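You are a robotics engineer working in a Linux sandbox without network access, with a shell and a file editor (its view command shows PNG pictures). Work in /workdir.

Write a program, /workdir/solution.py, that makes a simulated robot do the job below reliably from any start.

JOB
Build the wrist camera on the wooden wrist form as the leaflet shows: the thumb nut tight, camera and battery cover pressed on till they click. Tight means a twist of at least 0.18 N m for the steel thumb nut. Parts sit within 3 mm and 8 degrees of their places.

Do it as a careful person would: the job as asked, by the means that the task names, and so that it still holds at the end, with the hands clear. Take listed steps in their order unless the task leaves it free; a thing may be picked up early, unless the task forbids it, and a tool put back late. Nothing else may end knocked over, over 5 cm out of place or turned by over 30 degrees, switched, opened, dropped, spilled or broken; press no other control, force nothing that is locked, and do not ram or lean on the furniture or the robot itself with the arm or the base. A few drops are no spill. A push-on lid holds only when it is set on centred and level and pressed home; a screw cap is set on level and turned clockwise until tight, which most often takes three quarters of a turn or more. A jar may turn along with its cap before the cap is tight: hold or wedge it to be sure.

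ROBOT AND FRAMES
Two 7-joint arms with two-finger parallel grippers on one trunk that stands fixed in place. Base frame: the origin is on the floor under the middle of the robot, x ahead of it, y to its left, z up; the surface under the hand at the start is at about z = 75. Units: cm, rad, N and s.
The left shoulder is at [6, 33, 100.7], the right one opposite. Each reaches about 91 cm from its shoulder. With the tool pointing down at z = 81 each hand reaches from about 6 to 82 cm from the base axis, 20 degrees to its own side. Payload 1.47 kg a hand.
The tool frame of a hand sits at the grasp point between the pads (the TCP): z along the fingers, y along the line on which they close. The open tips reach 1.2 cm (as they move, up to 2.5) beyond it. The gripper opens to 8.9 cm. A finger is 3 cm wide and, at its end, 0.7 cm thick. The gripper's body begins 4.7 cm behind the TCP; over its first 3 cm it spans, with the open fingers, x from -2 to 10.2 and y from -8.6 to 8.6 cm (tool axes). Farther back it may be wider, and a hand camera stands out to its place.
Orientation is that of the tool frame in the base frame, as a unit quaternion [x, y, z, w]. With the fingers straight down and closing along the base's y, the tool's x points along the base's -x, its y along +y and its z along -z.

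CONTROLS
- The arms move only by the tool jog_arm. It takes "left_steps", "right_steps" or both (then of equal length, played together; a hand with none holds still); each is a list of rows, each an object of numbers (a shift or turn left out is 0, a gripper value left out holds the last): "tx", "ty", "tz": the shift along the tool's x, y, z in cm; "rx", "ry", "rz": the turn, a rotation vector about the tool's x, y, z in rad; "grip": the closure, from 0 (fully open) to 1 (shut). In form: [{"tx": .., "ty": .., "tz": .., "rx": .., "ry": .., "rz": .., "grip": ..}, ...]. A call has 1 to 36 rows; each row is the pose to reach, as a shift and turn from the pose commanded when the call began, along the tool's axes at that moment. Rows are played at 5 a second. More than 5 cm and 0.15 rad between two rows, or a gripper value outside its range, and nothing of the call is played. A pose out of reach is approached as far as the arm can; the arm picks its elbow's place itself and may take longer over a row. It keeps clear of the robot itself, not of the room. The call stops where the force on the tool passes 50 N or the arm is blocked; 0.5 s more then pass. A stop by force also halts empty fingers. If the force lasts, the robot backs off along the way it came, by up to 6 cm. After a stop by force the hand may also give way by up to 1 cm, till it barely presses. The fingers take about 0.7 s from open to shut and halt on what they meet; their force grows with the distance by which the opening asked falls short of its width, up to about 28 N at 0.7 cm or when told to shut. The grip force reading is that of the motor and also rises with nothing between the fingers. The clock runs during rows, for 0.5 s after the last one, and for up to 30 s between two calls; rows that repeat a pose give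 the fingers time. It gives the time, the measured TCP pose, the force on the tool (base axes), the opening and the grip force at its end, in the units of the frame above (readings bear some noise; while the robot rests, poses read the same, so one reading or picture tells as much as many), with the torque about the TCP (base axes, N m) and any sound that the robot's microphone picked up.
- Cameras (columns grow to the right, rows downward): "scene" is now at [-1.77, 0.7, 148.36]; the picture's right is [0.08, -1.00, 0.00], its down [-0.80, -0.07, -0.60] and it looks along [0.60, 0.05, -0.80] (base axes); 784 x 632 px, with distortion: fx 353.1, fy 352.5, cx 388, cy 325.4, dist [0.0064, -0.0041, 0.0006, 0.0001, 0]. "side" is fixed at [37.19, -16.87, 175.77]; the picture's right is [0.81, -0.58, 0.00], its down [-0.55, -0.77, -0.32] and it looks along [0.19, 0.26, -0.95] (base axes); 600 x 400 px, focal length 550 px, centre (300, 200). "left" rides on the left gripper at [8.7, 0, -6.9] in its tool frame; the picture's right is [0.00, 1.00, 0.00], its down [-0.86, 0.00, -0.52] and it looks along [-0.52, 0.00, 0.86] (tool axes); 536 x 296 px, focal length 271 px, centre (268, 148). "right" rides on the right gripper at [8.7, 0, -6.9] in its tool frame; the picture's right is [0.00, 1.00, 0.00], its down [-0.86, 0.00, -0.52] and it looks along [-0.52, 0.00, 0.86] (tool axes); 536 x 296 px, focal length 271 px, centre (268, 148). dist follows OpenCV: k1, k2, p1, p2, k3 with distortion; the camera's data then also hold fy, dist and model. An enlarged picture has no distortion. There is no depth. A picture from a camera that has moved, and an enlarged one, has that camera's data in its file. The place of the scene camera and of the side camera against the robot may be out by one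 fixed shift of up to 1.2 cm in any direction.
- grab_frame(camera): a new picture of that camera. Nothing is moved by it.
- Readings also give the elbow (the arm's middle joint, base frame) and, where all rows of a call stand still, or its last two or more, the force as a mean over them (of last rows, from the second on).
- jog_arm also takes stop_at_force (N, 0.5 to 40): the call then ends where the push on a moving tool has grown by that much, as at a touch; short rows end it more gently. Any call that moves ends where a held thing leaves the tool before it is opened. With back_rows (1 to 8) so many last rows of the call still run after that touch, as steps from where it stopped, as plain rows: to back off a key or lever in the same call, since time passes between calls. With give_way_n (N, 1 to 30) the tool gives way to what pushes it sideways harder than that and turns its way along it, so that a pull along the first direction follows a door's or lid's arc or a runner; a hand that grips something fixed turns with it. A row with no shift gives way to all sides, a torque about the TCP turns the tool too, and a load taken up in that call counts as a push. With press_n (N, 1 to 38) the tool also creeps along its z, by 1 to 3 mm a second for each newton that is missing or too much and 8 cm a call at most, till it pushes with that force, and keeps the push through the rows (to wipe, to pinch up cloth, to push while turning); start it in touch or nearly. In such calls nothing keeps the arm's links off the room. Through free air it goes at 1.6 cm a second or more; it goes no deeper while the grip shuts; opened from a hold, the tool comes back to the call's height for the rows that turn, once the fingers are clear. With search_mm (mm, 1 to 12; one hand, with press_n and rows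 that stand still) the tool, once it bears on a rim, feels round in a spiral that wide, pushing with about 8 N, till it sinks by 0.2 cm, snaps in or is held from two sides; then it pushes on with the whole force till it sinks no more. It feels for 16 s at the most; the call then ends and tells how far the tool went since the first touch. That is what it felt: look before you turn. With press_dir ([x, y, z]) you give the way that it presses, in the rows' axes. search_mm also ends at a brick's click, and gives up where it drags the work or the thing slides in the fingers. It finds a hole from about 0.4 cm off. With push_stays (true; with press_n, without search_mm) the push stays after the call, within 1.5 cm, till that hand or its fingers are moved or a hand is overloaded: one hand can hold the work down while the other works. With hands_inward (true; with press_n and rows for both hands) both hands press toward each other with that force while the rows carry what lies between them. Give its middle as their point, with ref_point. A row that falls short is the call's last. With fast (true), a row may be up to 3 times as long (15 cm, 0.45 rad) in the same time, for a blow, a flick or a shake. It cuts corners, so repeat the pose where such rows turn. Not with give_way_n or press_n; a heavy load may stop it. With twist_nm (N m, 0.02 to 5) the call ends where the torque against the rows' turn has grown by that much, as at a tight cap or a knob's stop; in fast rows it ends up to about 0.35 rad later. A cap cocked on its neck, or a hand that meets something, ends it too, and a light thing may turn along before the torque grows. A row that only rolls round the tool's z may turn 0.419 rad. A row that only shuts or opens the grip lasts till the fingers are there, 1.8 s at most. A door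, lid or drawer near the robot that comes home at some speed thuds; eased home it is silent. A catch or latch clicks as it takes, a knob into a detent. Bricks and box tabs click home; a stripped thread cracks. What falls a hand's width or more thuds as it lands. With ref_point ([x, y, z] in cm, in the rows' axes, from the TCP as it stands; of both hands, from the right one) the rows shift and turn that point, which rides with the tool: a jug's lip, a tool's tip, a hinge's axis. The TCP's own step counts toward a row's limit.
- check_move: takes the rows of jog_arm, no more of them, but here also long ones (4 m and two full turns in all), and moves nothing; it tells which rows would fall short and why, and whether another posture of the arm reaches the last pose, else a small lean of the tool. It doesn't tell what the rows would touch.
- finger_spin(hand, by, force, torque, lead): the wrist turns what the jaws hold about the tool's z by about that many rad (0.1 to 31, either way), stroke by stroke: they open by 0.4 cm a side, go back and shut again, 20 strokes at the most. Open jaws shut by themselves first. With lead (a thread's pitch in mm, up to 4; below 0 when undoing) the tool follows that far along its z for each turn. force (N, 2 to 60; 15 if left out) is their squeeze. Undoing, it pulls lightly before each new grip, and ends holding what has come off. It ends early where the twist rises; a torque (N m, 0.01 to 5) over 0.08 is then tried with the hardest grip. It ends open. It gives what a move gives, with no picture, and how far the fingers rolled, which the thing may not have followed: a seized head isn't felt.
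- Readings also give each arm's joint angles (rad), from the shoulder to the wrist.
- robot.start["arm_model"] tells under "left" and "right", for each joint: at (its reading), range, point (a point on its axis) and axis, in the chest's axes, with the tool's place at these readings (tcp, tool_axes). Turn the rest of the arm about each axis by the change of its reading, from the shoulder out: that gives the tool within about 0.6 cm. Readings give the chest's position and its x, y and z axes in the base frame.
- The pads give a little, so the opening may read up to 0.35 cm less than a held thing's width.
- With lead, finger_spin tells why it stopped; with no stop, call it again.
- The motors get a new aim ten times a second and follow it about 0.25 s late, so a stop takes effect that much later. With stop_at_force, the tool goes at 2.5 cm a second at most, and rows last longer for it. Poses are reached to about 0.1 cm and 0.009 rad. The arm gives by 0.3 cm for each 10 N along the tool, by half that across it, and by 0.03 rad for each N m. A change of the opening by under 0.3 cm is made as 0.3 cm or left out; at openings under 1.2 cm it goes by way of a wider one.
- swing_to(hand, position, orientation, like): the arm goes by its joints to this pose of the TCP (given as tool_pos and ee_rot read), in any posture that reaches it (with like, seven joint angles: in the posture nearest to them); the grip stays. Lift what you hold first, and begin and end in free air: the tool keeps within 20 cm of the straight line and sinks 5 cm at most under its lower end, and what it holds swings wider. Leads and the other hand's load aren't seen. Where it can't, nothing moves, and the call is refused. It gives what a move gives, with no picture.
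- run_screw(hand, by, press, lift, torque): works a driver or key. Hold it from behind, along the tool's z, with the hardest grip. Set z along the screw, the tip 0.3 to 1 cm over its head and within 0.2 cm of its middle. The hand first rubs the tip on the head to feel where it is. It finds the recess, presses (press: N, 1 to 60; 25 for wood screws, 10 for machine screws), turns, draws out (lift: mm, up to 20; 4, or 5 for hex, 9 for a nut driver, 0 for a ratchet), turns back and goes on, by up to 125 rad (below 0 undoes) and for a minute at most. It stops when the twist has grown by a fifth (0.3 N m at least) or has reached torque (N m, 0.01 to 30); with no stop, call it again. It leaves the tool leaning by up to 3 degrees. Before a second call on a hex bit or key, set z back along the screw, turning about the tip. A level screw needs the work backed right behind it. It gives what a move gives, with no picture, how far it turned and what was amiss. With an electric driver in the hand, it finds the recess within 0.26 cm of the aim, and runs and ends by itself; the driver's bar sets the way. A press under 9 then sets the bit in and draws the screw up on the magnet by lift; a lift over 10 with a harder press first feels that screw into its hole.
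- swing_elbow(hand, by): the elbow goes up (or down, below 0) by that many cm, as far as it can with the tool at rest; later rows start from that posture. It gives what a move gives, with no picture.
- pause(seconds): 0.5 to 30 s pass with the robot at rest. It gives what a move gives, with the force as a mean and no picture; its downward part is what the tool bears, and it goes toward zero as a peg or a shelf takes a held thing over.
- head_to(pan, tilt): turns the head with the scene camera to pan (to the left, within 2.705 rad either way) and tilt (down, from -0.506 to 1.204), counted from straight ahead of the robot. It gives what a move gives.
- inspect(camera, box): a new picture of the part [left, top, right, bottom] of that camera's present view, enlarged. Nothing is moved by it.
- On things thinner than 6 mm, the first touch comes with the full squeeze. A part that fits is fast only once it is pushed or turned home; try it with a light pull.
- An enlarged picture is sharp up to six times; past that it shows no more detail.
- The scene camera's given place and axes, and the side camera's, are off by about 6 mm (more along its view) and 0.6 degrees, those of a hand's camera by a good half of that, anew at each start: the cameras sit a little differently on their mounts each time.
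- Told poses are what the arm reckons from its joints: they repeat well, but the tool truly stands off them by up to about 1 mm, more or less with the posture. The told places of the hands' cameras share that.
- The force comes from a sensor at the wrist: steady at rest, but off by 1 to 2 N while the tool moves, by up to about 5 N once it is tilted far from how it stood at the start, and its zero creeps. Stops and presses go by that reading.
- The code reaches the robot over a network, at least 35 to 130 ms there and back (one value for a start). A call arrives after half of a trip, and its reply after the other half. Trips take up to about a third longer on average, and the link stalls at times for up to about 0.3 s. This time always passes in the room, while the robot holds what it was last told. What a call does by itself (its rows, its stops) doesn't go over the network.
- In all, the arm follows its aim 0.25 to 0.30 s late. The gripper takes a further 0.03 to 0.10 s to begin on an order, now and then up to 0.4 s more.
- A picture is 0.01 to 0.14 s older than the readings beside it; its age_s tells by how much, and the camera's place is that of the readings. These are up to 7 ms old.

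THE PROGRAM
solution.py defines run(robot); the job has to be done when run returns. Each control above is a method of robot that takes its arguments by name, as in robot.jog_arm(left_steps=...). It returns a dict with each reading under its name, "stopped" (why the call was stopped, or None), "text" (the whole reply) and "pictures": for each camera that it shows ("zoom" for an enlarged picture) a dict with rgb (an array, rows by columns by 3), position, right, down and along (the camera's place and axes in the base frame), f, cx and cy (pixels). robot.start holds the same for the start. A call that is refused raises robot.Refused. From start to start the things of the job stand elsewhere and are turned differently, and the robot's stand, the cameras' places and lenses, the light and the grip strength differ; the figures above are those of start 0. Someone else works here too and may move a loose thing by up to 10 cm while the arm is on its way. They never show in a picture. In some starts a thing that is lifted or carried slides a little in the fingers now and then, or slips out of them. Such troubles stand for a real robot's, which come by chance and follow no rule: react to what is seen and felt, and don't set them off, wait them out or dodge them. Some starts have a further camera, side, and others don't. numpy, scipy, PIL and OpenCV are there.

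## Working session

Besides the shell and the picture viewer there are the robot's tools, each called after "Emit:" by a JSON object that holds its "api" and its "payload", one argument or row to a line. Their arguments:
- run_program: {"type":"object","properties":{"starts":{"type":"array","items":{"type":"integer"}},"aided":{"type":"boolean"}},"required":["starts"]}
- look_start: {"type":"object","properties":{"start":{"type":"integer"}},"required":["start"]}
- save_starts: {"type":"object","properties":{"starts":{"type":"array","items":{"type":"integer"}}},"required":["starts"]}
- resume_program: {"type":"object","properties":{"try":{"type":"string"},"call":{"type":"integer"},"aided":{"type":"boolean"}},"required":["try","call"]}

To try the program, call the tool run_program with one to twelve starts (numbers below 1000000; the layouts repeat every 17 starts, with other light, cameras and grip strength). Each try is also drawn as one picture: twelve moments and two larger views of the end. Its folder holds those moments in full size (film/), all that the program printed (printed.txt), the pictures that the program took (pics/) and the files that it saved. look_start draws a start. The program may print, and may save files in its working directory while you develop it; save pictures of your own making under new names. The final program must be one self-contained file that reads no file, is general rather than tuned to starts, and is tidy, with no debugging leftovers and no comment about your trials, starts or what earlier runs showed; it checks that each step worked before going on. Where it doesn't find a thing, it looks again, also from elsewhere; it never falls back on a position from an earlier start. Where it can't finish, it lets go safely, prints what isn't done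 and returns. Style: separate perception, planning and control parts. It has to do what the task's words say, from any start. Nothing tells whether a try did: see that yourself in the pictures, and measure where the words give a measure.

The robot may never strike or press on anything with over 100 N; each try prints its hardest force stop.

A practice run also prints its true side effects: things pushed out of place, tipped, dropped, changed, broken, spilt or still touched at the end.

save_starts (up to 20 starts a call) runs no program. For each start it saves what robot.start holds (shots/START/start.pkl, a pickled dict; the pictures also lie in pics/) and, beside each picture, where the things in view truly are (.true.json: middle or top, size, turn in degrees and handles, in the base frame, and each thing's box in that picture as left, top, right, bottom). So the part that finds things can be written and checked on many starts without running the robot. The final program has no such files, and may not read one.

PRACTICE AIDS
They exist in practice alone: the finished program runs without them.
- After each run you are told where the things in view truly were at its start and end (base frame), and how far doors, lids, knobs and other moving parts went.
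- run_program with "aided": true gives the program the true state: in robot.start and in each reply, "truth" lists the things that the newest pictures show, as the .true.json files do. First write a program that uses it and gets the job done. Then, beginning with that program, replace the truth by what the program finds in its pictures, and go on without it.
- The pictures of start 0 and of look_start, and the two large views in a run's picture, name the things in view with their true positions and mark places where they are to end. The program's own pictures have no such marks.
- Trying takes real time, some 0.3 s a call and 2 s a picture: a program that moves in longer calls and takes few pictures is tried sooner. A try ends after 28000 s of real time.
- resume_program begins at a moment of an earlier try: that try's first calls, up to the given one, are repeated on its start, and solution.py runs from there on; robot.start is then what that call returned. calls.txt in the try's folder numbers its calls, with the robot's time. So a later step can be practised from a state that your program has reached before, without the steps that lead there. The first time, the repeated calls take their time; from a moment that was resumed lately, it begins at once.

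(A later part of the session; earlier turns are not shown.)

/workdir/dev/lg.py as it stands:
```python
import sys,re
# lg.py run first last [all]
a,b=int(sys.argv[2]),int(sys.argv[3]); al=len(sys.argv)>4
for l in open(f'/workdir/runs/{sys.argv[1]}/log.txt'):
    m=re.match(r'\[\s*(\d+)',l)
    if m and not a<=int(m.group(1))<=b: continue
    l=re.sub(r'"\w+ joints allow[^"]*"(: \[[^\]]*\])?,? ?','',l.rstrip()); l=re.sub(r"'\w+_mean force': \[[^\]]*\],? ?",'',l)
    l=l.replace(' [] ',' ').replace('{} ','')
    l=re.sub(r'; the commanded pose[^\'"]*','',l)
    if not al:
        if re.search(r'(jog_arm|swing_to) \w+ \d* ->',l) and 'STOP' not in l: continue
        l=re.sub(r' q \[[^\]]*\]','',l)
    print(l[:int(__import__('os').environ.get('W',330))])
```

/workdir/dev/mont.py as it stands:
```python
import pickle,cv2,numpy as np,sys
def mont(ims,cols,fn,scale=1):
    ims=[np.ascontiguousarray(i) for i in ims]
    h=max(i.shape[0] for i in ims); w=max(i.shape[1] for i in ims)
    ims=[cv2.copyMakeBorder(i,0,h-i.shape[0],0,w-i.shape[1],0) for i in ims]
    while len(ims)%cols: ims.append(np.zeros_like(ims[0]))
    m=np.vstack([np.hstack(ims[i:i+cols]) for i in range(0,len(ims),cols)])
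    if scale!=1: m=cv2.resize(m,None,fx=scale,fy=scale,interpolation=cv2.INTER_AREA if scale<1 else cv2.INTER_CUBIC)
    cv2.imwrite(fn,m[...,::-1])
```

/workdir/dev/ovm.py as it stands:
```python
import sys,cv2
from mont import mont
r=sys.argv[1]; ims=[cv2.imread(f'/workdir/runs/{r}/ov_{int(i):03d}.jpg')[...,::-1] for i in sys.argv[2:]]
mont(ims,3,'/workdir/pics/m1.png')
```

```bash
cd /workdir/dev; cat > tl.py <<'P'
import pickle,sys,numpy as np
def load(run):
    D=[]
    with open(f'/workdir/runs/{run}/dump.pkl','rb') as f:
        while True:
            try: D.append(pickle.load(f))
            except EOFError: return D
if __name__=='__main__':
  for run in sys.argv[1:]:
    print(run); last=None
    for d in load(run):
        if d['kind']=='cal': print('form',d['pose'][:2,3].round(2))
        s=' | '.join(f"{k.split()[-1]} {t['centre'][0]:.2f},{t['centre'][1]:.2f} y{t['yaw']:.1f} t{t['tilt']:.1f}" for k,t in d['truth'].items() if t['foot_top_z'][0]>77 and k in('wrist cuff','camera bracket','marker block') and t['foot_top_z'][0]<{'wrist cuff':77.3,'camera bracket':81.3,'marker block':81.8}[k])
        if s!=last: print(d['n'],d['kind'],d.get('name',''),s)
        last=s
P
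python3 tl.py 013_start1 013_start2 013_start7 011_start0
```

```text
013_start1
form [58.58  2.05]
21 cal  
form [58.45  1.99]
110 assembly  cuff 58.60,2.00 y90.0 t0.0
143 assembly  cuff 58.60,2.10 y90.0 t0.0 | bracket 58.60,-1.60 y-90.0 t0.0
176 assembly  cuff 58.60,2.00 y90.0 t0.0 | bracket 58.60,-1.70 y-90.0 t0.0 | block 58.60,2.00 y-90.0 t0.0
243 assembly  cuff 58.50,2.00 y91.0 t0.0 | bracket 58.70,-1.80 y-87.0 t0.0 | block 58.40,2.00 y-87.0 t0.0
272 assembly  cuff 58.50,2.00 y91.0 t0.0 | bracket 58.70,-1.80 y-87.0 t0.0 | block 58.50,2.00 y-87.0 t0.0
013_start2
form [63.41  6.99]
21 cal  
form [63.5   6.96]
105 assembly  cuff 63.60,7.00 y91.0 t0.0
117 held camera bracket cuff 63.60,7.00 y91.0 t0.0 | bracket 45.10,6.20 y0.0 t0.0
129 pick camera bracket cuff 63.60,7.00 y91.0 t0.0
153 assembly  cuff 63.60,7.00 y90.0 t0.0 | bracket 63.60,3.10 y-89.0 t0.0
186 assembly  cuff 63.60,7.00 y90.0 t0.0 | bracket 63.60,3.20 y-89.0 t0.0 | block 63.60,7.00 y-90.0 t0.0
220 assembly  cuff 63.50,7.00 y91.0 t0.0 | bracket 63.60,3.20 y-88.0 t0.0 | block 63.50,7.00 y-88.0 t0.0
266 assembly  cuff 63.50,7.00 y91.0 t0.0 | bracket 63.60,3.20 y-88.0 t0.0 | block 63.60,7.00 y-88.0 t0.0
013_start7
form [68.67  2.04]
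33 cal  
form [68.59  2.03]
118 assembly  cuff 68.60,2.00 y90.0 t0.0
152 assembly  cuff 68.60,2.00 y90.0 t0.0 | bracket 68.70,-1.80 y-90.0 t0.0
186 assembly  cuff 68.60,2.00 y90.0 t0.0 | bracket 68.70,-1.80 y-90.0 t0.0 | block 68.70,2.10 y-90.0 t0.0
222 assembly  cuff 68.60,2.00 y91.0 t0.0 | bracket 68.80,-1.80 y-87.0 t0.0 | block 68.60,2.00 y-88.0 t0.0
323 assembly  cuff 68.50,2.00 y91.0 t0.0 | bracket 68.80,-1.80 y-86.0 t0.0 | block 68.60,2.00 y-88.0 t0.0
011_start0Traceback (most recent call last):
  File "/workdir/dev/tl.py", line 11, in <module>
    for d in load(run):
             ~~~~^^^^^
  File "/workdir/dev/tl.py", line 4, in load
    with open(f'/workdir/runs/{run}/dump.pkl','rb') as f:
         ~~~~^^^^^^^^^^^^^^^^^^^^^^^^^^^^^^^^^^^^^^
FileNotFoundError: [Errno 2] No such file or directory: '/workdir/runs/011_start0/dump.pkl'
```

```bash
cd /workdir/dev; W=700 python3 lg.py 013_start7 198 222 all; cat ../runs/013_start7/printed.txt | head -30
```

```text
[ 198  259.8]    jog_arm left 14 -> [62.68, 2.08, 91.37] w 2.8 F [0.0, 0.4, -0.8] M [-0.06, 0.01, -0.01] q [ 0.95  0.79 -0.73  1.22  0.51  1.32  1.83] []
[ 199  259.8] held ov31 thumb nut (62.82,2.10,88.54 yaw-119.7 tilt0.3) sup 0.93 slid [ 0.001 -0.    -0.     0.    -0.     0.   ]   truth c[62.6, 2.1, 89.3] yaw-150.0 tilt1 z[88.5, 90.1]
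[ 201  261.2]    jog_arm left 2 -> [69.16, 4.59, 91.36] w 2.8 F [0.3, 0.2, -0.5] M [-0.03, 0.06, -0.01] q [ 0.68  1.01 -0.66  0.78  0.55  1.48  1.82] []
[ 202  261.2] held ov32 thumb nut (69.32,4.65,88.45 yaw-119.8 tilt0.1) sup 0.95 slid [ 0.    -0.001 -0.003  0.    -0.001  0.   ]   truth c[69.1, 4.6, 89.2] yaw-150.0 tilt1 z[88.4, 90.0]
[ 204  262.6]    jog_arm left 1 -> [68.54, 2.13, 91.4] w 2.8 F [0.6, 0.1, -0.7] M [-0.01, 0.11, -0.02] q [ 0.68  1.05 -0.64  0.69  0.55  1.51  1.87] []
[ 205  262.6] held ov33 thumb nut (68.66,2.10,88.52 yaw-119.8 tilt0.1) sup 0.95 slid [ 0.001 -0.001  0.     0.    -0.     0.   ]   truth c[68.5, 2.1, 89.3] yaw-150.0 tilt1 z[88.5, 90.0]
[ 206  262.6] assembly ov[34, 35, 36] (68.71,2.09,75.05 yaw-0.2 tilt0.0) 0.81 cuff [ 0.056 -0.021] 90.3 s0.88/0.7 | bracket [ 0.149 -0.028] -89.9 s0.93/0.1 | block [0.108 0.013] 90.0 s0.92/1.2
[ 207  264.7]    jog_arm left 3 -> [68.7, 2.0, 89.99] w 2.8 F [0.4, 0.1, -0.8] M [-0.02, 0.07, -0.02] q [ 0.69  1.06 -0.64  0.71  0.55  1.48  1.87] []
[ 209  266.2]    jog_arm left 4 {'stop_at_force': 5} -> [68.7, 2.01, 89.39] w 2.8 F [0.4, 0.2, -0.8] M [-0.01, 0.07, -0.02] q [ 0.68  1.08 -0.63  0.7   0.55  1.48  1.88] []
[ 210  266.2] held ov37 thumb nut (68.80,2.01,86.52 yaw-119.4 tilt0.4) sup 0.94 slid [-0.001  0.    -0.003  0.    -0.     0.   ]   truth c[68.7, 2.0, 87.3] yaw-150.0 tilt1 z[86.5, 88.1]
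[ 211  269.8]    jog_arm left 16 {'stop_at_force': 5} -> [68.69, 2.05, 88.39] w 2.8 F [0.3, 0.2, 0.3] M [-0.01, 0.0, -0.01] q [ 0.71  1.06 -0.63  0.78  0.55  1.43  1.86] ["stopped in row 13 (left hand): the force on the tool changed by as much as was asked's line, as far along as the tool got"] STOP
[ 212  269.8] insert height 0.5679258945712888  truth c[68.7, 2.0, 86.3] yaw-150.0 tilt1 z[85.5, 87.0]
[ 213  335.0]    finger_spin left  {'by': 31, 'force': 15, 'torque': 0.3, 'lead': 1.0} -> [68.52, 1.92, 88.19] w 4.2 F [0.6, 0.3, 0.0] M [-0.03, 0.09, -0.02] q [ 0.29  1.02  0.42  0.79 -0.36  1.4  -2.72] ['fingers rolled: 20.595', 'strokes: 7']
[ 214  394.4]    finger_spin left  {'by': 31, 'force': 15, 'torque': 0.3, 'lead': 1.0} -> [68.59, 1.96, 88.08] w 4.2 F [0.4, 0.1, -0.1] M [-0.01, 0.05, -0.02] q [ 0.27  1.01  0.44  0.82 -0.39  1.38 -2.72] ['fingers rolled: 15.708', 'strokes: 6']
[ 215  418.2]    finger_spin left  {'by': 31, 'force': 15, 'torque': 0.3, 'lead': 1.0} -> [68.61, 1.97, 88.03] w 4.2 F [0.5, 0.2, -0.2] M [-0.03, 0.07, -0.03] q [ 0.39  0.99  0.18  0.81 -0.16  1.36 -0.94] ['fingers rolled: 1.902', 'strokes: 3', 'stopped: the twist at the wrist rose to the torque asked for'] STOP
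[ 216  419.0]    jog_arm left 1 -> [68.61, 1.97, 88.03] w 3.88 F [0.2, 0.4, -0.1] M [-0.06, 0.03, -0.03] q [ 0.39  0.99  0.18  0.81 -0.16  1.36 -0.94] []
[ 217  420.4]    jog_arm left 4 -> [68.59, 1.99, 90.26] w 3.88 F [0.5, 0.4, -0.1] M [-0.04, 0.06, -0.03] q [ 0.39  0.99  0.18  0.74 -0.16  1.43 -0.95] []
[ 218  425.1]    jog_arm left 20 -> [65.37, 2.07, 91.56] w 8.89 F [0.3, 0.2, 0.1] M [-0.01, 0.02, -0.02] q [ 0.6   0.79 -0.21  1.04  0.16  1.32  1.48] []
[ 219  426.5]    jog_arm left 4 -> [64.61, 2.04, 91.74] w 8.89 F [0.2, 0.4, 0.2] M [-0.02, 0.02, -0.03] q [ 0.66  0.76 -0.3   1.12  0.21  1.29  1.96] []
[ 221  427.6]    jog_arm left 1 -> [68.59, 3.96, 91.76] w 8.89 F [0.5, 0.7, -0.5] M [-0.08, 0.07, -0.03] q [ 0.56  0.93 -0.28  0.81  0.23  1.42  1.92] []
[ 222  427.6] assembly ov[38, 39] (68.64,2.05,75.01 yaw0.1 tilt0.0) 0.70 cuff [ 0.055 -0.022] 90.6 s0.88/0.1 | bracket [ 0.1   -0.012] -89.0 s0.46/0.5 | block [0.11  0.016] 91.1 s0.93/0.6 | nut [ 0.049 -0.011] 90.3 s0.87/1.8
[ 222  427.6] PICK camera body left 0 relay (45.00,18.34,75.00 yaw0.0 tilt0.0) real 265
Trying again: the camera body slipped out of the fingers.
```

```bash
cd /workdir; grep -n "finger_spin" -B3 -A2 runs/013_start7/calls.txt | cut -c1-200; grep -n "finger_spin" -B2 runs/013_start1/calls.txt | cut -c1-200; cp solution.py dev/sol_013.py
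cat > solution.py <<'P'
def run(robot):
    def show(tag):
        r=robot.grab_frame(camera='left')
        r2=robot.grab_frame(camera='scene')
        T={t['name']:t for t in (r.get('truth') or [])+(r2.get('truth') or [])}
        print(tag,' | '.join(f"{k.split()[-1]} {T[k]['centre']} y{T[k]['yaw']}" for k in ('wrist cuff','camera bracket','marker block','steel thumb nut') if k in T))
    show('start')
    for i in range(30):
        r=robot.finger_spin(hand='left',by=6 if i<5 else 1.5,force=15,torque=0.3,lead=1.0)
        show(f"{r['fingers rolled']} {r['left_tool_pos']} {bool(r['stopped'])}")
        if r['stopped']: break
P
```

```text
210-210 266.3 s inspect
211-211 269.8 s jog_arm
212-212 269.9 s grab_frame
213:213 335.0 s finger_spin
214:214 394.4 s finger_spin
215:215 418.2 s finger_spin
216-216 419.0 s jog_arm
217-217 420.4 s jog_arm
232-232 279.0 s jog_arm
233-233 279.1 s grab_frame
234:234 343.2 s finger_spin
235:235 404.3 s finger_spin
236:236 428.3 s finger_spin
```

Emit:
{"api": "resume_program", "payload": {
  "try": "013_start1",
  "call": 233,
  "aided": true
}}

```text
start 1: the program ran to its end; ended at 282 s after 5 calls; force stops 0; side effects: wc nut is still touched; picture: runs/014_start1/film.png
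truly, at the start (base frame, cm): wrist cuff middle [40.0, 14.6, 79.4], turned -58.0 degrees; camera bracket middle [67.2, 31.0, 75.8], turned -96.0 degrees; marker block middle [50.3, 29.0, 76.6], turned -104.0 degrees; camera battery middle [65.0, 9.5, 76.3], turned 51.0 degrees; steel thumb nut middle [61.4, -15.4, 75.7], turned 74.0 degrees; camera body middle [39.9, -18.2, 76.7], turned -122.0 degrees; battery cover middle [50.8, -11.9, 75.8], turned -140.0 degrees; charging box lid middle [62.5, -39.5, 76.7], turned 0.0 degrees
truly, at the end (base frame, cm): wrist cuff middle [58.6, 2.0, 81.6], turned 90.0 degrees; camera bracket middle [58.7, -1.7, 82.1], turned -90.0 degrees; marker block middle [58.6, 1.9, 83.3], turned -90.0 degrees; camera battery middle [65.0, 9.5, 76.3], turned 51.0 degrees; steel thumb nut middle [58.6, 2.0, 86.3], turned -46.0 degrees; camera body middle [39.9, -18.2, 76.7], turned -122.0 degrees; battery cover middle [50.8, -11.9, 75.8], turned -140.0 degrees; leaflet middle [85.2, -4.2, 88.3], turned -96.0 degrees; drive card middle [40.0, 57.3, 77.1], turned 0.0 degrees; cooler fan middle [28.5, 60.0, 75.6], turned -100.0 degrees; memory stick middle [40.0, 60.9, 77.4], turned -90.0 degrees; card holder middle [40.0, 63.5, 76.0], turned -90.0 degrees; black thumb nut middle [50.0, 58.5, 75.7], turned 90.0 degrees; heat sink middle [28.5, 70.0, 76.0], turned -84.0 degrees; charging box lid middle [62.5, -39.5, 76.7], turned 0.0 degrees; black thumb nut middle [55.5, 58.5, 75.7], turned 90.0 degrees
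start cuff [58.6, 2.0, 81.6] y90.0 | bracket [58.7, -1.7, 82.0] y-90.0 | block [58.6, 2.0, 83.3] y-90.0 | nut [58.6, 2.0, 86.2] y-46.0
0.0 [30.03, 38.0, 104.98] True cuff [58.6, 2.0, 81.6] y90.0 | bracket [58.7, -1.7, 82.1] y-90.0 | block [58.6, 1.9, 83.3] y-90.0 | nut [58.6, 2.0, 86.3] y-46.0
```

```bash
cd /workdir; sed -i "s/'left'/'right'/g; s/left_tool/right_tool/" solution.py
```

```text
(no output)
```

Emit:
{"api": "resume_program", "payload": {
  "try": "013_start1",
  "call": 233,
  "aided": true
}}

```text
start 1: the program ran to its end; ended at 401 s after 17 calls; force stops 1, the hardest at 50 N; side effects: wc nut is still touched; picture: runs/015_start1/film.png
truly, at the start (base frame, cm): wrist cuff middle [40.0, 14.6, 79.4], turned -58.0 degrees; camera bracket middle [67.2, 31.0, 75.8], turned -96.0 degrees; marker block middle [50.3, 29.0, 76.6], turned -104.0 degrees; camera battery middle [65.0, 9.5, 76.3], turned 51.0 degrees; steel thumb nut middle [61.4, -15.4, 75.7], turned 74.0 degrees; camera body middle [39.9, -18.2, 76.7], turned -122.0 degrees; battery cover middle [50.8, -11.9, 75.8], turned -140.0 degrees; charging box lid middle [62.5, -39.5, 76.7], turned 0.0 degrees
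truly, at the end (base frame, cm): wrist cuff middle [58.6, 2.0, 81.6], turned 90.0 degrees; camera bracket middle [58.5, -1.8, 82.0], turned -91.0 degrees; marker block middle [58.5, 2.0, 83.3], turned -91.0 degrees; camera battery middle [65.0, 9.5, 76.3], turned 51.0 degrees; steel thumb nut middle [58.6, 2.0, 85.8], turned -119.0 degrees; camera body middle [39.9, -18.2, 76.7], turned -122.0 degrees; battery cover middle [50.8, -11.9, 75.8], turned -140.0 degrees; leaflet middle [85.2, -4.2, 88.3], turned -96.0 degrees; drive card middle [40.0, 57.3, 77.1], turned 0.0 degrees; cooler fan middle [28.5, 60.0, 75.6], turned -100.0 degrees; memory stick middle [40.0, 60.9, 77.4], turned -90.0 degrees; card holder middle [40.0, 63.5, 76.0], turned -90.0 degrees; black thumb nut middle [50.0, 58.5, 75.7], turned 90.0 degrees; heat sink middle [28.5, 70.0, 76.0], turned -84.0 degrees; black thumb nut middle [55.5, 58.5, 75.7], turned 90.0 degrees; charging box lid middle [62.5, -39.5, 76.7], turned 0.0 degrees
start cuff [58.6, 2.0, 81.6] y90.0 | bracket [58.7, -1.7, 82.0] y-90.0 | block [58.6, 2.0, 83.3] y-90.0 | nut [58.6, 2.0, 86.2] y-46.0
6.004 [58.54, 2.0, 88.53] False cuff [58.5, 2.0, 81.6] y89.0 | bracket [58.5, -1.7, 82.0] y-91.0 | block [58.5, 2.0, 83.3] y-91.0 | nut [58.5, 2.0, 86.1] y-30.0
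6.004 [58.42, 2.1, 88.55] False cuff [58.4, 2.1, 81.6] y90.0 | bracket [58.5, -1.7, 82.0] y-90.0 | block [58.4, 2.1, 83.3] y-90.0 | nut [58.4, 2.1, 86.0] y-12.0
6.004 [58.46, 2.2, 88.58] False cuff [58.4, 2.1, 81.6] y90.0 | bracket [58.5, -1.7, 82.0] y-90.0 | block [58.4, 2.1, 83.3] y-90.0 | nut [58.4, 2.1, 86.0] y6.0
6.004 [58.37, 2.29, 88.73] False cuff [58.4, 2.1, 81.6] y90.0 | bracket [58.4, -1.7, 82.0] y-91.0 | block [58.3, 2.1, 83.3] y-90.0 | nut [58.4, 2.1, 85.9] y22.0
2.443 [58.37, 2.39, 89.0] True cuff [58.6, 2.0, 81.6] y90.0 | bracket [58.5, -1.8, 82.0] y-91.0 | block [58.5, 2.0, 83.3] y-91.0 | nut [58.6, 2.0, 85.8] y-119.0
```

```bash
cd /workdir; cat > solution.py <<'P'
import numpy as np
from scipy.spatial.transform import Rotation as Ro
H='right'
def run(robot):
    S={'r':robot.start}
    def pose():
        r=S['r']; T=np.eye(4); T[:3,:3]=Ro.from_quat(r[H+'_ee_rot']).as_matrix(); T[:3,3]=r[H+'_tool_pos']; return T
    def jog(Ts,grips={},**k):
        B=np.linalg.inv(pose()); rows=[]
        for i,T in enumerate(Ts):
            D=B@T; rows.append(dict(zip(('tx','ty','tz','rx','ry','rz'),np.r_[D[:3,3],Ro.from_matrix(D[:3,:3]).as_rotvec()].tolist())))
            if i in grips: rows[-1]['grip']=grips[i]
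        S['r']=robot.jog_arm(**{H+'_steps':rows},**k); return S['r']
    def roll(T,a,dz=0):
        D=np.eye(4); D[:3,:3]=Ro.from_rotvec([0,0,a]).as_matrix(); D[2,3]=dz; return T@D
    def show(tag):
        r=robot.grab_frame(camera=H); q=S['r']
        T={t['name']:t for t in (r.get('truth') or [])}
        print(tag,q[H+'_tool_pos'],q[H+'_width'],q[H+'_force'],q[H+'_ft_torque'][2],np.round(q[H+'_joint angles'],1)[[2,6]],(q['stopped'] or '')[:30],q.get('heard') or '',' | '.join(f"{k.split()[-1]} {T[k]['centre'] if 'nut' in k else ''} y{T[k]['yaw']}" for k in ('wrist cuff','camera bracket','marker block','steel thumb nut') if k in T))
    show('start'); C=pose(); j7=S['r'][H+'_joint angles'][6]
    op=1-3.7/8.88
    jog([C],{0:op})
    n=int(abs(j7+1.2)/.35)+1; a=-(j7+1.2)
    for i in range(0,n,7): jog([roll(C,a*(k+1)/n) for k in range(i,min(n,i+7))])
    show('turned'); C=roll(C,a); done=0
    for s in range(20):
        dz=done/2/np.pi*.1
        jog([roll(C,0,dz)],{0:1.0})
        r=jog([roll(C,.3*(k+1),dz+.3*(k+1)/2/np.pi*.1) for k in range(8)],twist_nm=0.08)
        D=np.linalg.inv(C)@pose(); a=Ro.from_matrix(D[:3,:3]).as_rotvec()[2]; done+=a
        show(f'{s} a={a:.2f} {done:.1f}')
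        if r['stopped']: break
        jog([pose()],{0:op}); jog([roll(C,a*(1-(k+1)/7),done/2/np.pi*.1) for k in range(7)])
    for s in range(4):
        P=pose(); r=jog([roll(P,.02*(k+1)) for k in range(20)],twist_nm=0.1); D=np.linalg.inv(P)@pose()
        show(f'tight {Ro.from_matrix(D[:3,:3]).as_rotvec()[2]:.2f}')
        if abs(r[H+'_ft_torque'][2])>.3: break
    jog([pose()],{0:op}); show('open')
P
```

```text
(no output)
```

Emit:
{"api": "resume_program", "payload": {
  "try": "013_start1",
  "call": 233,
  "aided": true
}}

```text
start 1: the program ran to its end; ended at 400 s after 92 calls; force stops 0; side effects: none; picture: runs/016_start1/film.png
truly, at the start (base frame, cm): wrist cuff middle [40.0, 14.6, 79.4], turned -58.0 degrees; camera bracket middle [67.2, 31.0, 75.8], turned -96.0 degrees; marker block middle [50.3, 29.0, 76.6], turned -104.0 degrees; camera battery middle [65.0, 9.5, 76.3], turned 51.0 degrees; steel thumb nut middle [61.4, -15.4, 75.7], turned 74.0 degrees; camera body middle [39.9, -18.2, 76.7], turned -122.0 degrees; battery cover middle [50.8, -11.9, 75.8], turned -140.0 degrees; charging box lid middle [62.5, -39.5, 76.7], turned 0.0 degrees
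truly, at the end (base frame, cm): wrist cuff middle [58.6, 2.0, 81.6], turned 90.0 degrees; camera bracket middle [58.4, -1.8, 82.0], turned -92.0 degrees; marker block middle [58.5, 2.1, 83.3], turned -92.0 degrees; camera battery middle [65.0, 9.5, 76.3], turned 51.0 degrees; steel thumb nut middle [58.6, 2.0, 85.6], turned -51.0 degrees; camera body middle [39.9, -18.2, 76.7], turned -122.0 degrees; battery cover middle [50.8, -11.9, 75.8], turned -140.0 degrees; leaflet middle [85.2, -4.2, 88.3], turned -96.0 degrees; drive card middle [40.0, 57.3, 77.1], turned 0.0 degrees; cooler fan middle [28.5, 60.0, 75.6], turned -100.0 degrees; memory stick middle [40.0, 60.9, 77.4], turned -90.0 degrees; card holder middle [40.0, 63.5, 76.0], turned -90.0 degrees; black thumb nut middle [50.0, 58.5, 75.7], turned 90.0 degrees; heat sink middle [28.5, 70.0, 76.0], turned -84.0 degrees; charging box lid middle [62.5, -39.5, 76.7], turned 0.0 degrees; black thumb nut middle [55.5, 58.5, 75.7], turned 90.0 degrees
 0.03 [0.2 1. ]   cuff  y89.0 | bracket  y-92.0 | block  y-92.0 | nut [58.6, 1.9, 86.0] y-149.0
6 a=2.41 16.8 [58.53, 1.92, 88.41] 2.79 [-1.2, -0.4, 2.5] -0.02 [0.2 1. ]   cuff  y90.0 | bracket  y-92.0 | block  y-92.0 | nut [58.6, 1.9, 86.0] y73.0
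7 a=2.40 19.2 [58.49, 1.97, 88.31] 2.73 [-0.3, 0.2, -0.3] 0.0 [0.2 1. ]   cuff  y89.0 | bracket  y-92.0 | block  y-92.0 | nut [58.5, 2.0, 85.9] y-64.0
8 a=2.41 21.6 [58.55, 2.1, 88.35] 2.79 [-3.1, -0.1, 2.0] 0.03 [0.2 1. ]   cuff  y90.0 | bracket  y-92.0 | block  y-92.0 | nut [58.7, 2.0, 85.9] y158.0
9 a=2.40 24.0 [58.64, 2.01, 88.37] 2.73 [-0.1, -1.0, 0.0] 0.03 [0.2 1. ]   cuff  y90.0 | bracket  y-91.0 | block  y-91.0 | nut [58.8, 2.0, 86.0] y22.0
10 a=2.41 26.4 [58.51, 2.02, 88.26] 2.76 [-2.5, 0.4, 2.0] 0.03 [0.2 1. ]   cuff  y90.0 | bracket  y-91.0 | block  y-91.0 | nut [58.6, 2.0, 85.8] y-116.0
11 a=2.40 28.8 [58.6, 1.97, 88.25] 2.76 [-1.7, 0.2, 0.1] 0.01 [0.2 1. ]   cuff  y90.0 | bracket  y-91.0 | block  y-91.0 | nut [58.7, 1.9, 85.8] y107.0
12 a=2.40 31.2 [58.55, 1.97, 88.16] 2.73 [-1.3, -0.1, 1.0] 0.03 [0.2 1. ]   cuff  y90.0 | bracket  y-91.0 | block  y-91.0 | nut [58.6, 2.0, 85.8] y-32.0
13 a=2.40 33.6 [58.59, 1.88, 88.08] 2.79 [-1.5, 0.1, 0.2] 0.01 [0.2 1. ]   cuff  y90.0 | bracket  y-91.0 | block  y-91.0 | nut [58.6, 1.9, 85.7] y-169.0
14 a=2.40 36.0 [58.57, 2.02, 88.06] 2.73 [-0.2, 0.6, -0.1] 0.03 [0.2 1. ]   cuff  y90.0 | bracket  y-91.0 | block  y-91.0 | nut [58.6, 2.0, 85.7] y54.0
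15 a=1.72 37.8 [58.61, 2.02, 88.05] 2.79 [-0.2, 0.4, 0.1] -0.06 [0.3 0.4] stopped in row 8 (right hand):  cuff  y91.0 | bracket  y-90.0 | block  y-90.0 | nut [58.7, 2.1, 85.7] y-44.0
tight 0.06 [58.61, 2.01, 88.04] 2.79 [0.4, -0.1, 0.0] 0.0 [0.3 0.4] stopped in row 5 (right hand):  cuff  y90.0 | bracket  y-92.0 | block  y-92.0 | nut [58.7, 2.0, 85.7] y-47.0
tight 0.03 [58.58, 2.02, 88.04] 2.79 [0.3, -0.2, -0.3] 0.0 [0.3 0.5] stopped in row 3 (right hand):  cuff  y89.0 | bracket  y-92.0 | block  y-92.0 | nut [58.7, 2.0, 85.7] y-49.0
tight 0.02 [58.57, 2.02, 88.03] 2.79 [0.4, -0.1, -0.3] -0.01 [0.3 0.5] stopped in row 3 (right hand):  cuff  y89.0 | bracket  y-92.0 | block  y-92.0 | nut [58.7, 2.0, 85.7] y-50.0
tight 0.02 [58.55, 2.02, 88.03] 2.79 [0.5, 0.0, 0.0] -0.01 [0.3 0.5] stopped in row 3 (right hand):  cuff  y89.0 | bracket  y-92.0 | block  y-92.0 | nut [58.7, 2.0, 85.7] y-51.0
open [58.55, 2.02, 88.04] 3.72 [0.4, 0.2, -0.1] 0.0 [0.3 0.5]   cuff  y90.0 | bracket  y-92.0 | block  y-92.0 | nut [58.6, 2.0, 85.6] y-51.0
```

```bash
cd /workdir; head -8 runs/016_start1/printed.txt | cut -c1-220; wc -l runs/016_start1/calls.txt; tail -20 runs/016_start1/calls.txt; cp solution.py dev/y1.py
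```

```text
start [58.57, 2.02, 88.65] 2.73 [0.2, -0.4, 0.3] 0.01 [ 0.7 -1.2]   cuff  y90.0 | bracket  y-90.0 | block  y-90.0 | nut [58.6, 2.0, 86.2] y-46.0
turned [58.54, 2.03, 88.63] 3.72 [0.2, -0.3, -0.3] 0.0 [ 0.7 -1.2]   cuff  y90.0 | bracket  y-90.0 | block  y-90.0 | nut [58.6, 2.0, 86.2] y-46.0
0 a=2.40 2.4 [58.58, 1.98, 88.61] 2.73 [-2.3, -0.6, 1.0] 0.03 [0.2 1. ]   cuff  y89.0 | bracket  y-90.0 | block  y-90.0 | nut [58.6, 2.0, 86.2] y176.0
1 a=2.40 4.8 [58.5, 2.1, 88.62] 2.79 [-2.0, -1.5, 2.7] 0.03 [0.2 1. ]   cuff  y90.0 | bracket  y-91.0 | block  y-90.0 | nut [58.6, 2.1, 86.2] y39.0
2 a=2.40 7.2 [58.6, 1.97, 88.52] 2.73 [-0.8, -0.4, 0.0] 0.01 [0.2 1. ]   cuff  y89.0 | bracket  y-91.0 | block  y-91.0 | nut [58.7, 2.0, 86.2] y-97.0
3 a=2.40 9.6 [58.57, 1.99, 88.49] 2.79 [-1.4, -0.3, 1.5] 0.01 [0.2 1. ]   cuff  y90.0 | bracket  y-92.0 | block  y-92.0 | nut [58.6, 2.0, 86.1] y125.0
4 a=2.40 12.0 [58.59, 2.01, 88.54] 2.76 [-0.9, 0.5, 2.1] 0.0 [0.2 1. ]   cuff  y90.0 | bracket  y-91.0 | block  y-91.0 | nut [58.7, 2.0, 86.1] y-11.0
5 a=2.40 14.4 [58.59, 1.98, 88.43] 2.76 [-1.0, -0.1, 0.1] 0.03 [0.2 1. ]   cuff  y89.0 | bracket  y-92.0 | block  y-92.0 | nut [58.6, 1.9, 86.0] y-149.0
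325 runs/016_start1/calls.txt
306 380.8 s jog_arm
307 382.8 s jog_arm
308 384.2 s jog_arm
309 387.0 s jog_arm
310 387.2 s grab_frame
311 388.2 s jog_arm
312 390.3 s jog_arm
313 391.1 s jog_arm
314 393.6 s jog_arm
315 393.7 s grab_frame
316 395.1 s jog_arm
317 395.3 s grab_frame
318 396.5 s jog_arm
319 396.6 s grab_frame
320 397.7 s jog_arm
321 397.8 s grab_frame
322 399.0 s jog_arm
323 399.1 s grab_frame
324 400.2 s jog_arm
325 400.3 s grab_frame
```

```bash
cd /workdir; python3 - <<'P'
s=open('dev/y1.py').read()
s=s[:s.index("    show('start')")]+'''
    show('start'); C=pose()
    def step(a):
        S['r']=robot.jog_arm(**{H+'_steps':[{'rz':a}]})
        D=np.linalg.inv(C)@pose(); return Ro.from_matrix(D[:3,:3]).as_rotvec()[2]
    jog([roll(C,.3*(k+1)) for k in range(4)]); show('1.2')
    for s in range(40):
        a=step(.05); show(f'{a:.3f}')
        if abs(S['r'][H+'_ft_torque'][2])>.4: break
    for s in range(12):
        a=step(-.03); show(f'back {a:.3f}')
'''
s=s.replace("print(tag,q[H+'_tool_pos'],q[H+'_width'],q[H+'_force'],q[H+'_ft_torque'][2],np.round(q[H+'_joint angles'],1)[[2,6]],","print(tag,q[H+'_ft_torque'][2],").replace("{T[k]['centre'] if 'nut' in k else ''} ","")
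open('solution.py','w').write(s); open('dev/y2.py','w').write(s)
P
```

```text
(no output)
```

Emit:
{"api": "resume_program", "payload": {
  "try": "016_start1",
  "call": 313,
  "aided": true
}}

```text
start 1: the program ran to its end; ended at 443 s after 107 calls; force stops 0; side effects: wc nut is still touched; picture: runs/017_start1/film.png
truly, at the start (base frame, cm): wrist cuff middle [40.0, 14.6, 79.4], turned -58.0 degrees; camera bracket middle [67.2, 31.0, 75.8], turned -96.0 degrees; marker block middle [50.3, 29.0, 76.6], turned -104.0 degrees; camera battery middle [65.0, 9.5, 76.3], turned 51.0 degrees; steel thumb nut middle [61.4, -15.4, 75.7], turned 74.0 degrees; camera body middle [39.9, -18.2, 76.7], turned -122.0 degrees; battery cover middle [50.8, -11.9, 75.8], turned -140.0 degrees; charging box lid middle [62.5, -39.5, 76.7], turned 0.0 degrees
truly, at the end (base frame, cm): wrist cuff middle [58.5, 2.0, 81.6], turned 92.0 degrees; camera bracket middle [58.5, -1.8, 82.1], turned -90.0 degrees; marker block middle [58.5, 2.1, 83.3], turned -90.0 degrees; camera battery middle [65.0, 9.5, 76.3], turned 51.0 degrees; steel thumb nut middle [58.6, 2.0, 85.6], turned -63.0 degrees; camera body middle [39.9, -18.2, 76.7], turned -122.0 degrees; battery cover middle [50.8, -11.9, 75.8], turned -140.0 degrees; leaflet middle [85.2, -4.2, 88.3], turned -96.0 degrees; drive card middle [40.0, 57.3, 77.1], turned 0.0 degrees; cooler fan middle [28.5, 60.0, 75.6], turned -100.0 degrees; memory stick middle [40.0, 60.9, 77.4], turned -90.0 degrees; card holder middle [40.0, 63.5, 76.0], turned -90.0 degrees; black thumb nut middle [50.0, 58.5, 75.7], turned 90.0 degrees; heat sink middle [28.5, 70.0, 76.0], turned -84.0 degrees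; charging box lid middle [62.5, -39.5, 76.7], turned 0.0 degrees; black thumb nut middle [55.5, 58.5, 75.7], turned 90.0 degrees
| nut y-62.0
2.089 0.21   cuff y89.0 | bracket y-93.0 | block y-93.0 | nut y-64.0
2.143 0.23   cuff y89.0 | bracket y-93.0 | block y-93.0 | nut y-66.0
2.191 0.2   cuff y89.0 | bracket y-93.0 | block y-93.0 | nut y-66.0
2.241 0.16   cuff y89.0 | bracket y-93.0 | block y-93.0 | nut y-66.0
2.291 0.13   cuff y89.0 | bracket y-93.0 | block y-93.0 | nut y-66.0
2.344 0.06   cuff y89.0 | bracket y-92.0 | block y-93.0 | nut y-66.0
2.392 0.15   cuff y89.0 | bracket y-92.0 | block y-93.0 | nut y-66.0
2.443 0.26   cuff y89.0 | bracket y-93.0 | block y-93.0 | nut y-67.0
2.488 0.25   cuff y89.0 | bracket y-93.0 | block y-93.0 | nut y-69.0
2.538 0.29   cuff y88.0 | bracket y-93.0 | block y-93.0 | nut y-71.0
2.591 0.33   cuff y88.0 | bracket y-93.0 | block y-93.0 | nut y-74.0
2.637 0.35   cuff y88.0 | bracket y-93.0 | block y-93.0 | nut y-76.0
2.688 0.37   cuff y88.0 | bracket y-93.0 | block y-93.0 | nut y-78.0
2.736 0.4   cuff y88.0 | bracket y-93.0 | block y-93.0 | nut y-79.0
2.788 0.32   cuff y88.0 | bracket y-93.0 | block y-93.0 | nut y-79.0
2.837 0.3   cuff y88.0 | bracket y-93.0 | block y-93.0 | nut y-80.0
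2.886 0.25   cuff y88.0 | bracket y-93.0 | block y-93.0 | nut y-80.0
2.944 0.19   cuff y89.0 | bracket y-93.0 | block y-93.0 | nut y-80.0
2.993 0.19   cuff y89.0 | bracket y-93.0 | block y-93.0 | nut y-80.0
3.045 0.15   cuff y89.0 | bracket y-92.0 | block y-93.0 | nut y-80.0
3.093 0.11   cuff y89.0 | bracket y-92.0 | block y-93.0 | nut y-80.0
-3.139 0.12   cuff y89.0 | bracket y-92.0 | block y-93.0 | nut y-80.0
-3.090 0.25   cuff y89.0 | bracket y-93.0 | block y-93.0 | nut y-80.0
back -3.116 -0.01   cuff y90.0 | bracket y-91.0 | block y-91.0 | nut y-79.0
back 3.141 -0.16   cuff y91.0 | bracket y-90.0 | block y-90.0 | nut y-77.0
back 3.118 -0.28   cuff y91.0 | bracket y-90.0 | block y-90.0 | nut y-77.0
back 3.089 -0.33   cuff y92.0 | bracket y-90.0 | block y-90.0 | nut y-77.0
back 3.061 -0.33   cuff y92.0 | bracket y-90.0 | block y-90.0 | nut y-75.0
back 3.031 -0.32   cuff y92.0 | bracket y-90.0 | block y-90.0 | nut y-73.0
back 3.000 -0.28   cuff y92.0 | bracket y-90.0 | block y-90.0 | nut y-72.0
back 2.968 -0.28   cuff y92.0 | bracket y-90.0 | block y-90.0 | nut y-70.0
back 2.939 -0.25   cuff y92.0 | bracket y-90.0 | block y-90.0 | nut y-68.0
back 2.904 -0.25   cuff y92.0 | bracket y-90.0 | block y-90.0 | nut y-66.0
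back 2.876 -0.23   cuff y92.0 | bracket y-90.0 | block y-90.0 | nut y-65.0
back 2.845 -0.21   cuff y92.0 | bracket y-90.0 | block y-90.0 | nut y-63.0
```

```bash
cd /workdir/dev
for r in 013_start1 013_start2 013_start7; do echo $r; grep -B1 -A1 "SLID" ../runs/$r/log.txt | grep "held" | cut -c1-230; grep "SETBACK" ../runs/$r/log.txt | cut -c1-150; done; grep -n "left the tool" -B4 ../runs/013_start7/log.txt ../runs/011_start0/log.txt | cut -c1-260
```

```text
013_start1
[ 231  276.4] held ov37 thumb nut (58.52,1.99,85.92 yaw-120.2 tilt0.4) sup 0.91 slid [-0.01  -0.005  0.406 -0.     0.009  0.   ] SLID  truth c[58.6, 1.9, 86.7] yaw-46.0 tilt0 z[85.9, 87.5]
[ 286  498.2] held ov49 battery (64.69,-4.81,87.58 yaw-87.1 tilt11.3) sup 0.80 slid [ 0.089 -0.001 -0.074 -0.    -0.198  0.   ] SLID  truth c[64.6, -5.0, 88.8] yaw-87.0 tilt0 z[87.5, 90.2]
[ 183  226.9] SETBACK in locate the thumb nut is no longer where it was
[ 183  226.9] SETBACK in pick the thumb nut is no longer where it was
013_start2
[ 165  227.0] held ov23 marker block (69.36,7.00,88.38 yaw90.0 tilt0.0) sup 0.95 slid [-0.128 -0.005  0.122 -0.001  0.001  0.001] SLID  truth c[69.4, 7.1, 90.1] yaw-90.0 tilt0 z[88.5, 91.7]
[ 234  473.0] held ov43 camera body (56.73,-14.85,77.42 yaw45.1 tilt0.1) sup 0.84 slid [-0.157 -0.011  0.149  0.001 -0.001  0.002] SLID  truth c[57.0, -15.0, 79.3] yaw45.0 tilt0 z[77.5, 81.0]
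[ 280  546.3] held ov53 battery (57.66,-0.29,87.36 yaw-88.2 tilt1.0) sup 0.87 slid [-0.245 -0.001  0.231 -0.    -0.016  0.003] SLID  truth c[57.8, -0.4, 88.9] yaw92.0 tilt0 z[87.6, 90.3]
013_start7
[ 131  163.9] held ov11 camera bracket (67.41,7.24,87.97 yaw-90.6 tilt1.4) sup 0.84 slid [-0.013  0.009  0.467  0.004  0.019  0.001] SLID  truth c[67.3, 3.5, 88.9] yaw-90.0 tilt1 z[87.9, 89.8]
[ 274  507.1] held ov44 camera body (69.11,-11.22,84.78 yaw-88.9 tilt0.7) sup 0.91 slid [-0.069  0.005  0.464 -0.001  0.009 -0.002] SLID  truth c[68.7, -11.3, 86.6] yaw-88.0 tilt1 z[84.8, 88.4]
[ 303  546.1] held ov52 battery (69.26,-11.13,87.58 yaw-87.7 tilt0.4) sup 0.91 slid [-0.128 -0.002  0.114 -0.    -0.009  0.   ] SLID  truth c[69.3, -11.2, 89.1] yaw93.0 tilt0 z[87.7, 90.4]
[ 306  547.8] held ov53 battery (67.34,0.21,87.40 yaw-87.7 tilt0.2) sup 0.87 slid [ 0.025 -0.001  0.169 -0.     0.003 -0.   ] SLID  truth c[67.4, 0.2, 88.9] yaw93.0 tilt0 z[87.5, 90.2]
[ 249  475.1] SETBACK in insert the camera body slipped out of the fingers
../runs/013_start7/log.txt-207-[ 245  469.8]    jog_arm right 11 {'stop_at_force': 6} -> [44.96, 18.46, 79.04] w 5.14 F [0.4, -0.7, 0.1] M [0.11, 0.07, 0.0] q [ 0.91  0.8   0.02  1.39 -0.01  0.96 -0.63] [] 
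../runs/013_start7/log.txt-208-[ 246  471.6]    jog_arm right 1 {} -> [44.95, 18.45, 79.04] w 3.99 F [0.3, -0.6, 0.2] M [0.1, 0.05, 0.0] q [ 0.91  0.8   0.02  1.39 -0.01  0.96 -0.63] [] 
../runs/013_start7/log.txt-209-[ 247  471.6] fit[pick] ov42 camera body (44.88,18.46,74.99 yaw-0.8 tilt0.0) sup 0.85 seen 0.44 moved [-0.048  0.019 -0.003  0.    -0.    -0.007]  truth c[44.9, 18.0, 76.7] yaw0.0 tilt0 z[75.0, 78.5]
../runs/013_start7/log.txt-210-[ 248  473.2]    jog_arm right 4 {} -> [44.92, 18.45, 81.06] w 3.99 F [0.4, -0.6, -0.5] M [0.11, 0.06, -0.01] q [ 0.91  0.77  0.02  1.38 -0.01  1.   -0.63] [] 
../runs/013_start7/log.txt:211:[ 249  475.1]    jog_arm right 16 {} -> [49.29, 4.12, 85.97] w 0.0 F [0.3, -0.5, -0.2] M [0.1, 0.05, 0.0] q [ 0.83  0.45 -0.14  1.76  0.09  0.94 -0.37] ['stopped in row 7 (right hand): the held thing left the tool; the commanded 
--
../runs/011_start0/log.txt-87-[ 125  154.4]    jog_arm left 8 {'stop_at_force': 6} -> [40.4, 14.24, 77.9] w 5.88 F [-0.2, 0.3, -0.1] M [-0.05, -0.04, 0.01] q [ 0.2   0.12  0.29  2.54 -0.06  0.49  1.96] ["left joints allow a turn about the tool's z of: [5.76, -
../runs/011_start0/log.txt-88-[ 126  156.0]    jog_arm left 1 {} -> [40.4, 14.19, 77.91] w 4.68 F [-0.3, 0.2, 0.0] M [-0.01, -0.05, 0.0] q [ 0.21  0.12  0.28  2.53 -0.08  0.5   1.97] ["left joints allow a turn about the tool's z of: [5.76, -1.047]"]  {'left_me
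../runs/011_start0/log.txt-89-[ 127  156.0] fit[pick] ov16 camera bracket (47.52,12.96,75.00 yaw171.3 tilt0.0) sup 0.79 seen 0.61 moved [ 0.022  0.071 -0.001 -0.     0.     0.   ]  truth c[43.7, 13.5, 75.9] yaw172.0 tilt0 z[75.0, 76.7]
../runs/011_start0/log.txt-90-[ 128  157.7]    jog_arm left 4 {} -> [40.43, 14.23, 79.94] w 4.68 F [-0.2, 0.3, -0.4] M [-0.03, -0.03, 0.0] q [ 0.2   0.06  0.29  2.52 -0.04  0.56  1.94] ["left joints allow a turn about the tool's z of: [5.061, -1.047]"]  {"left
../runs/011_start0/log.txt:91:[ 129  160.5]    jog_arm left 20 {} -> [45.34, 7.3, 85.25] w 0.0 F [-0.4, 0.1, -0.1] M [-0.02, -0.06, -0.01] q [ 0.22  0.17  0.37  2.2  -0.09  0.79  0.82] ["left joints allow a turn about the tool's z of: [4.538, -2.269]", 'stoppe
../runs/011_start0/log.txt:92:[ 129  160.5] SETBACK in insert stopped in row 11 (left hand): the held thing left the tool; the commanded pose is now the measured one
```

```bash
cd /workdir/dev; python3 ovm.py 013_start1 47 48 49 50 51 52
```

```text
(no output)
```

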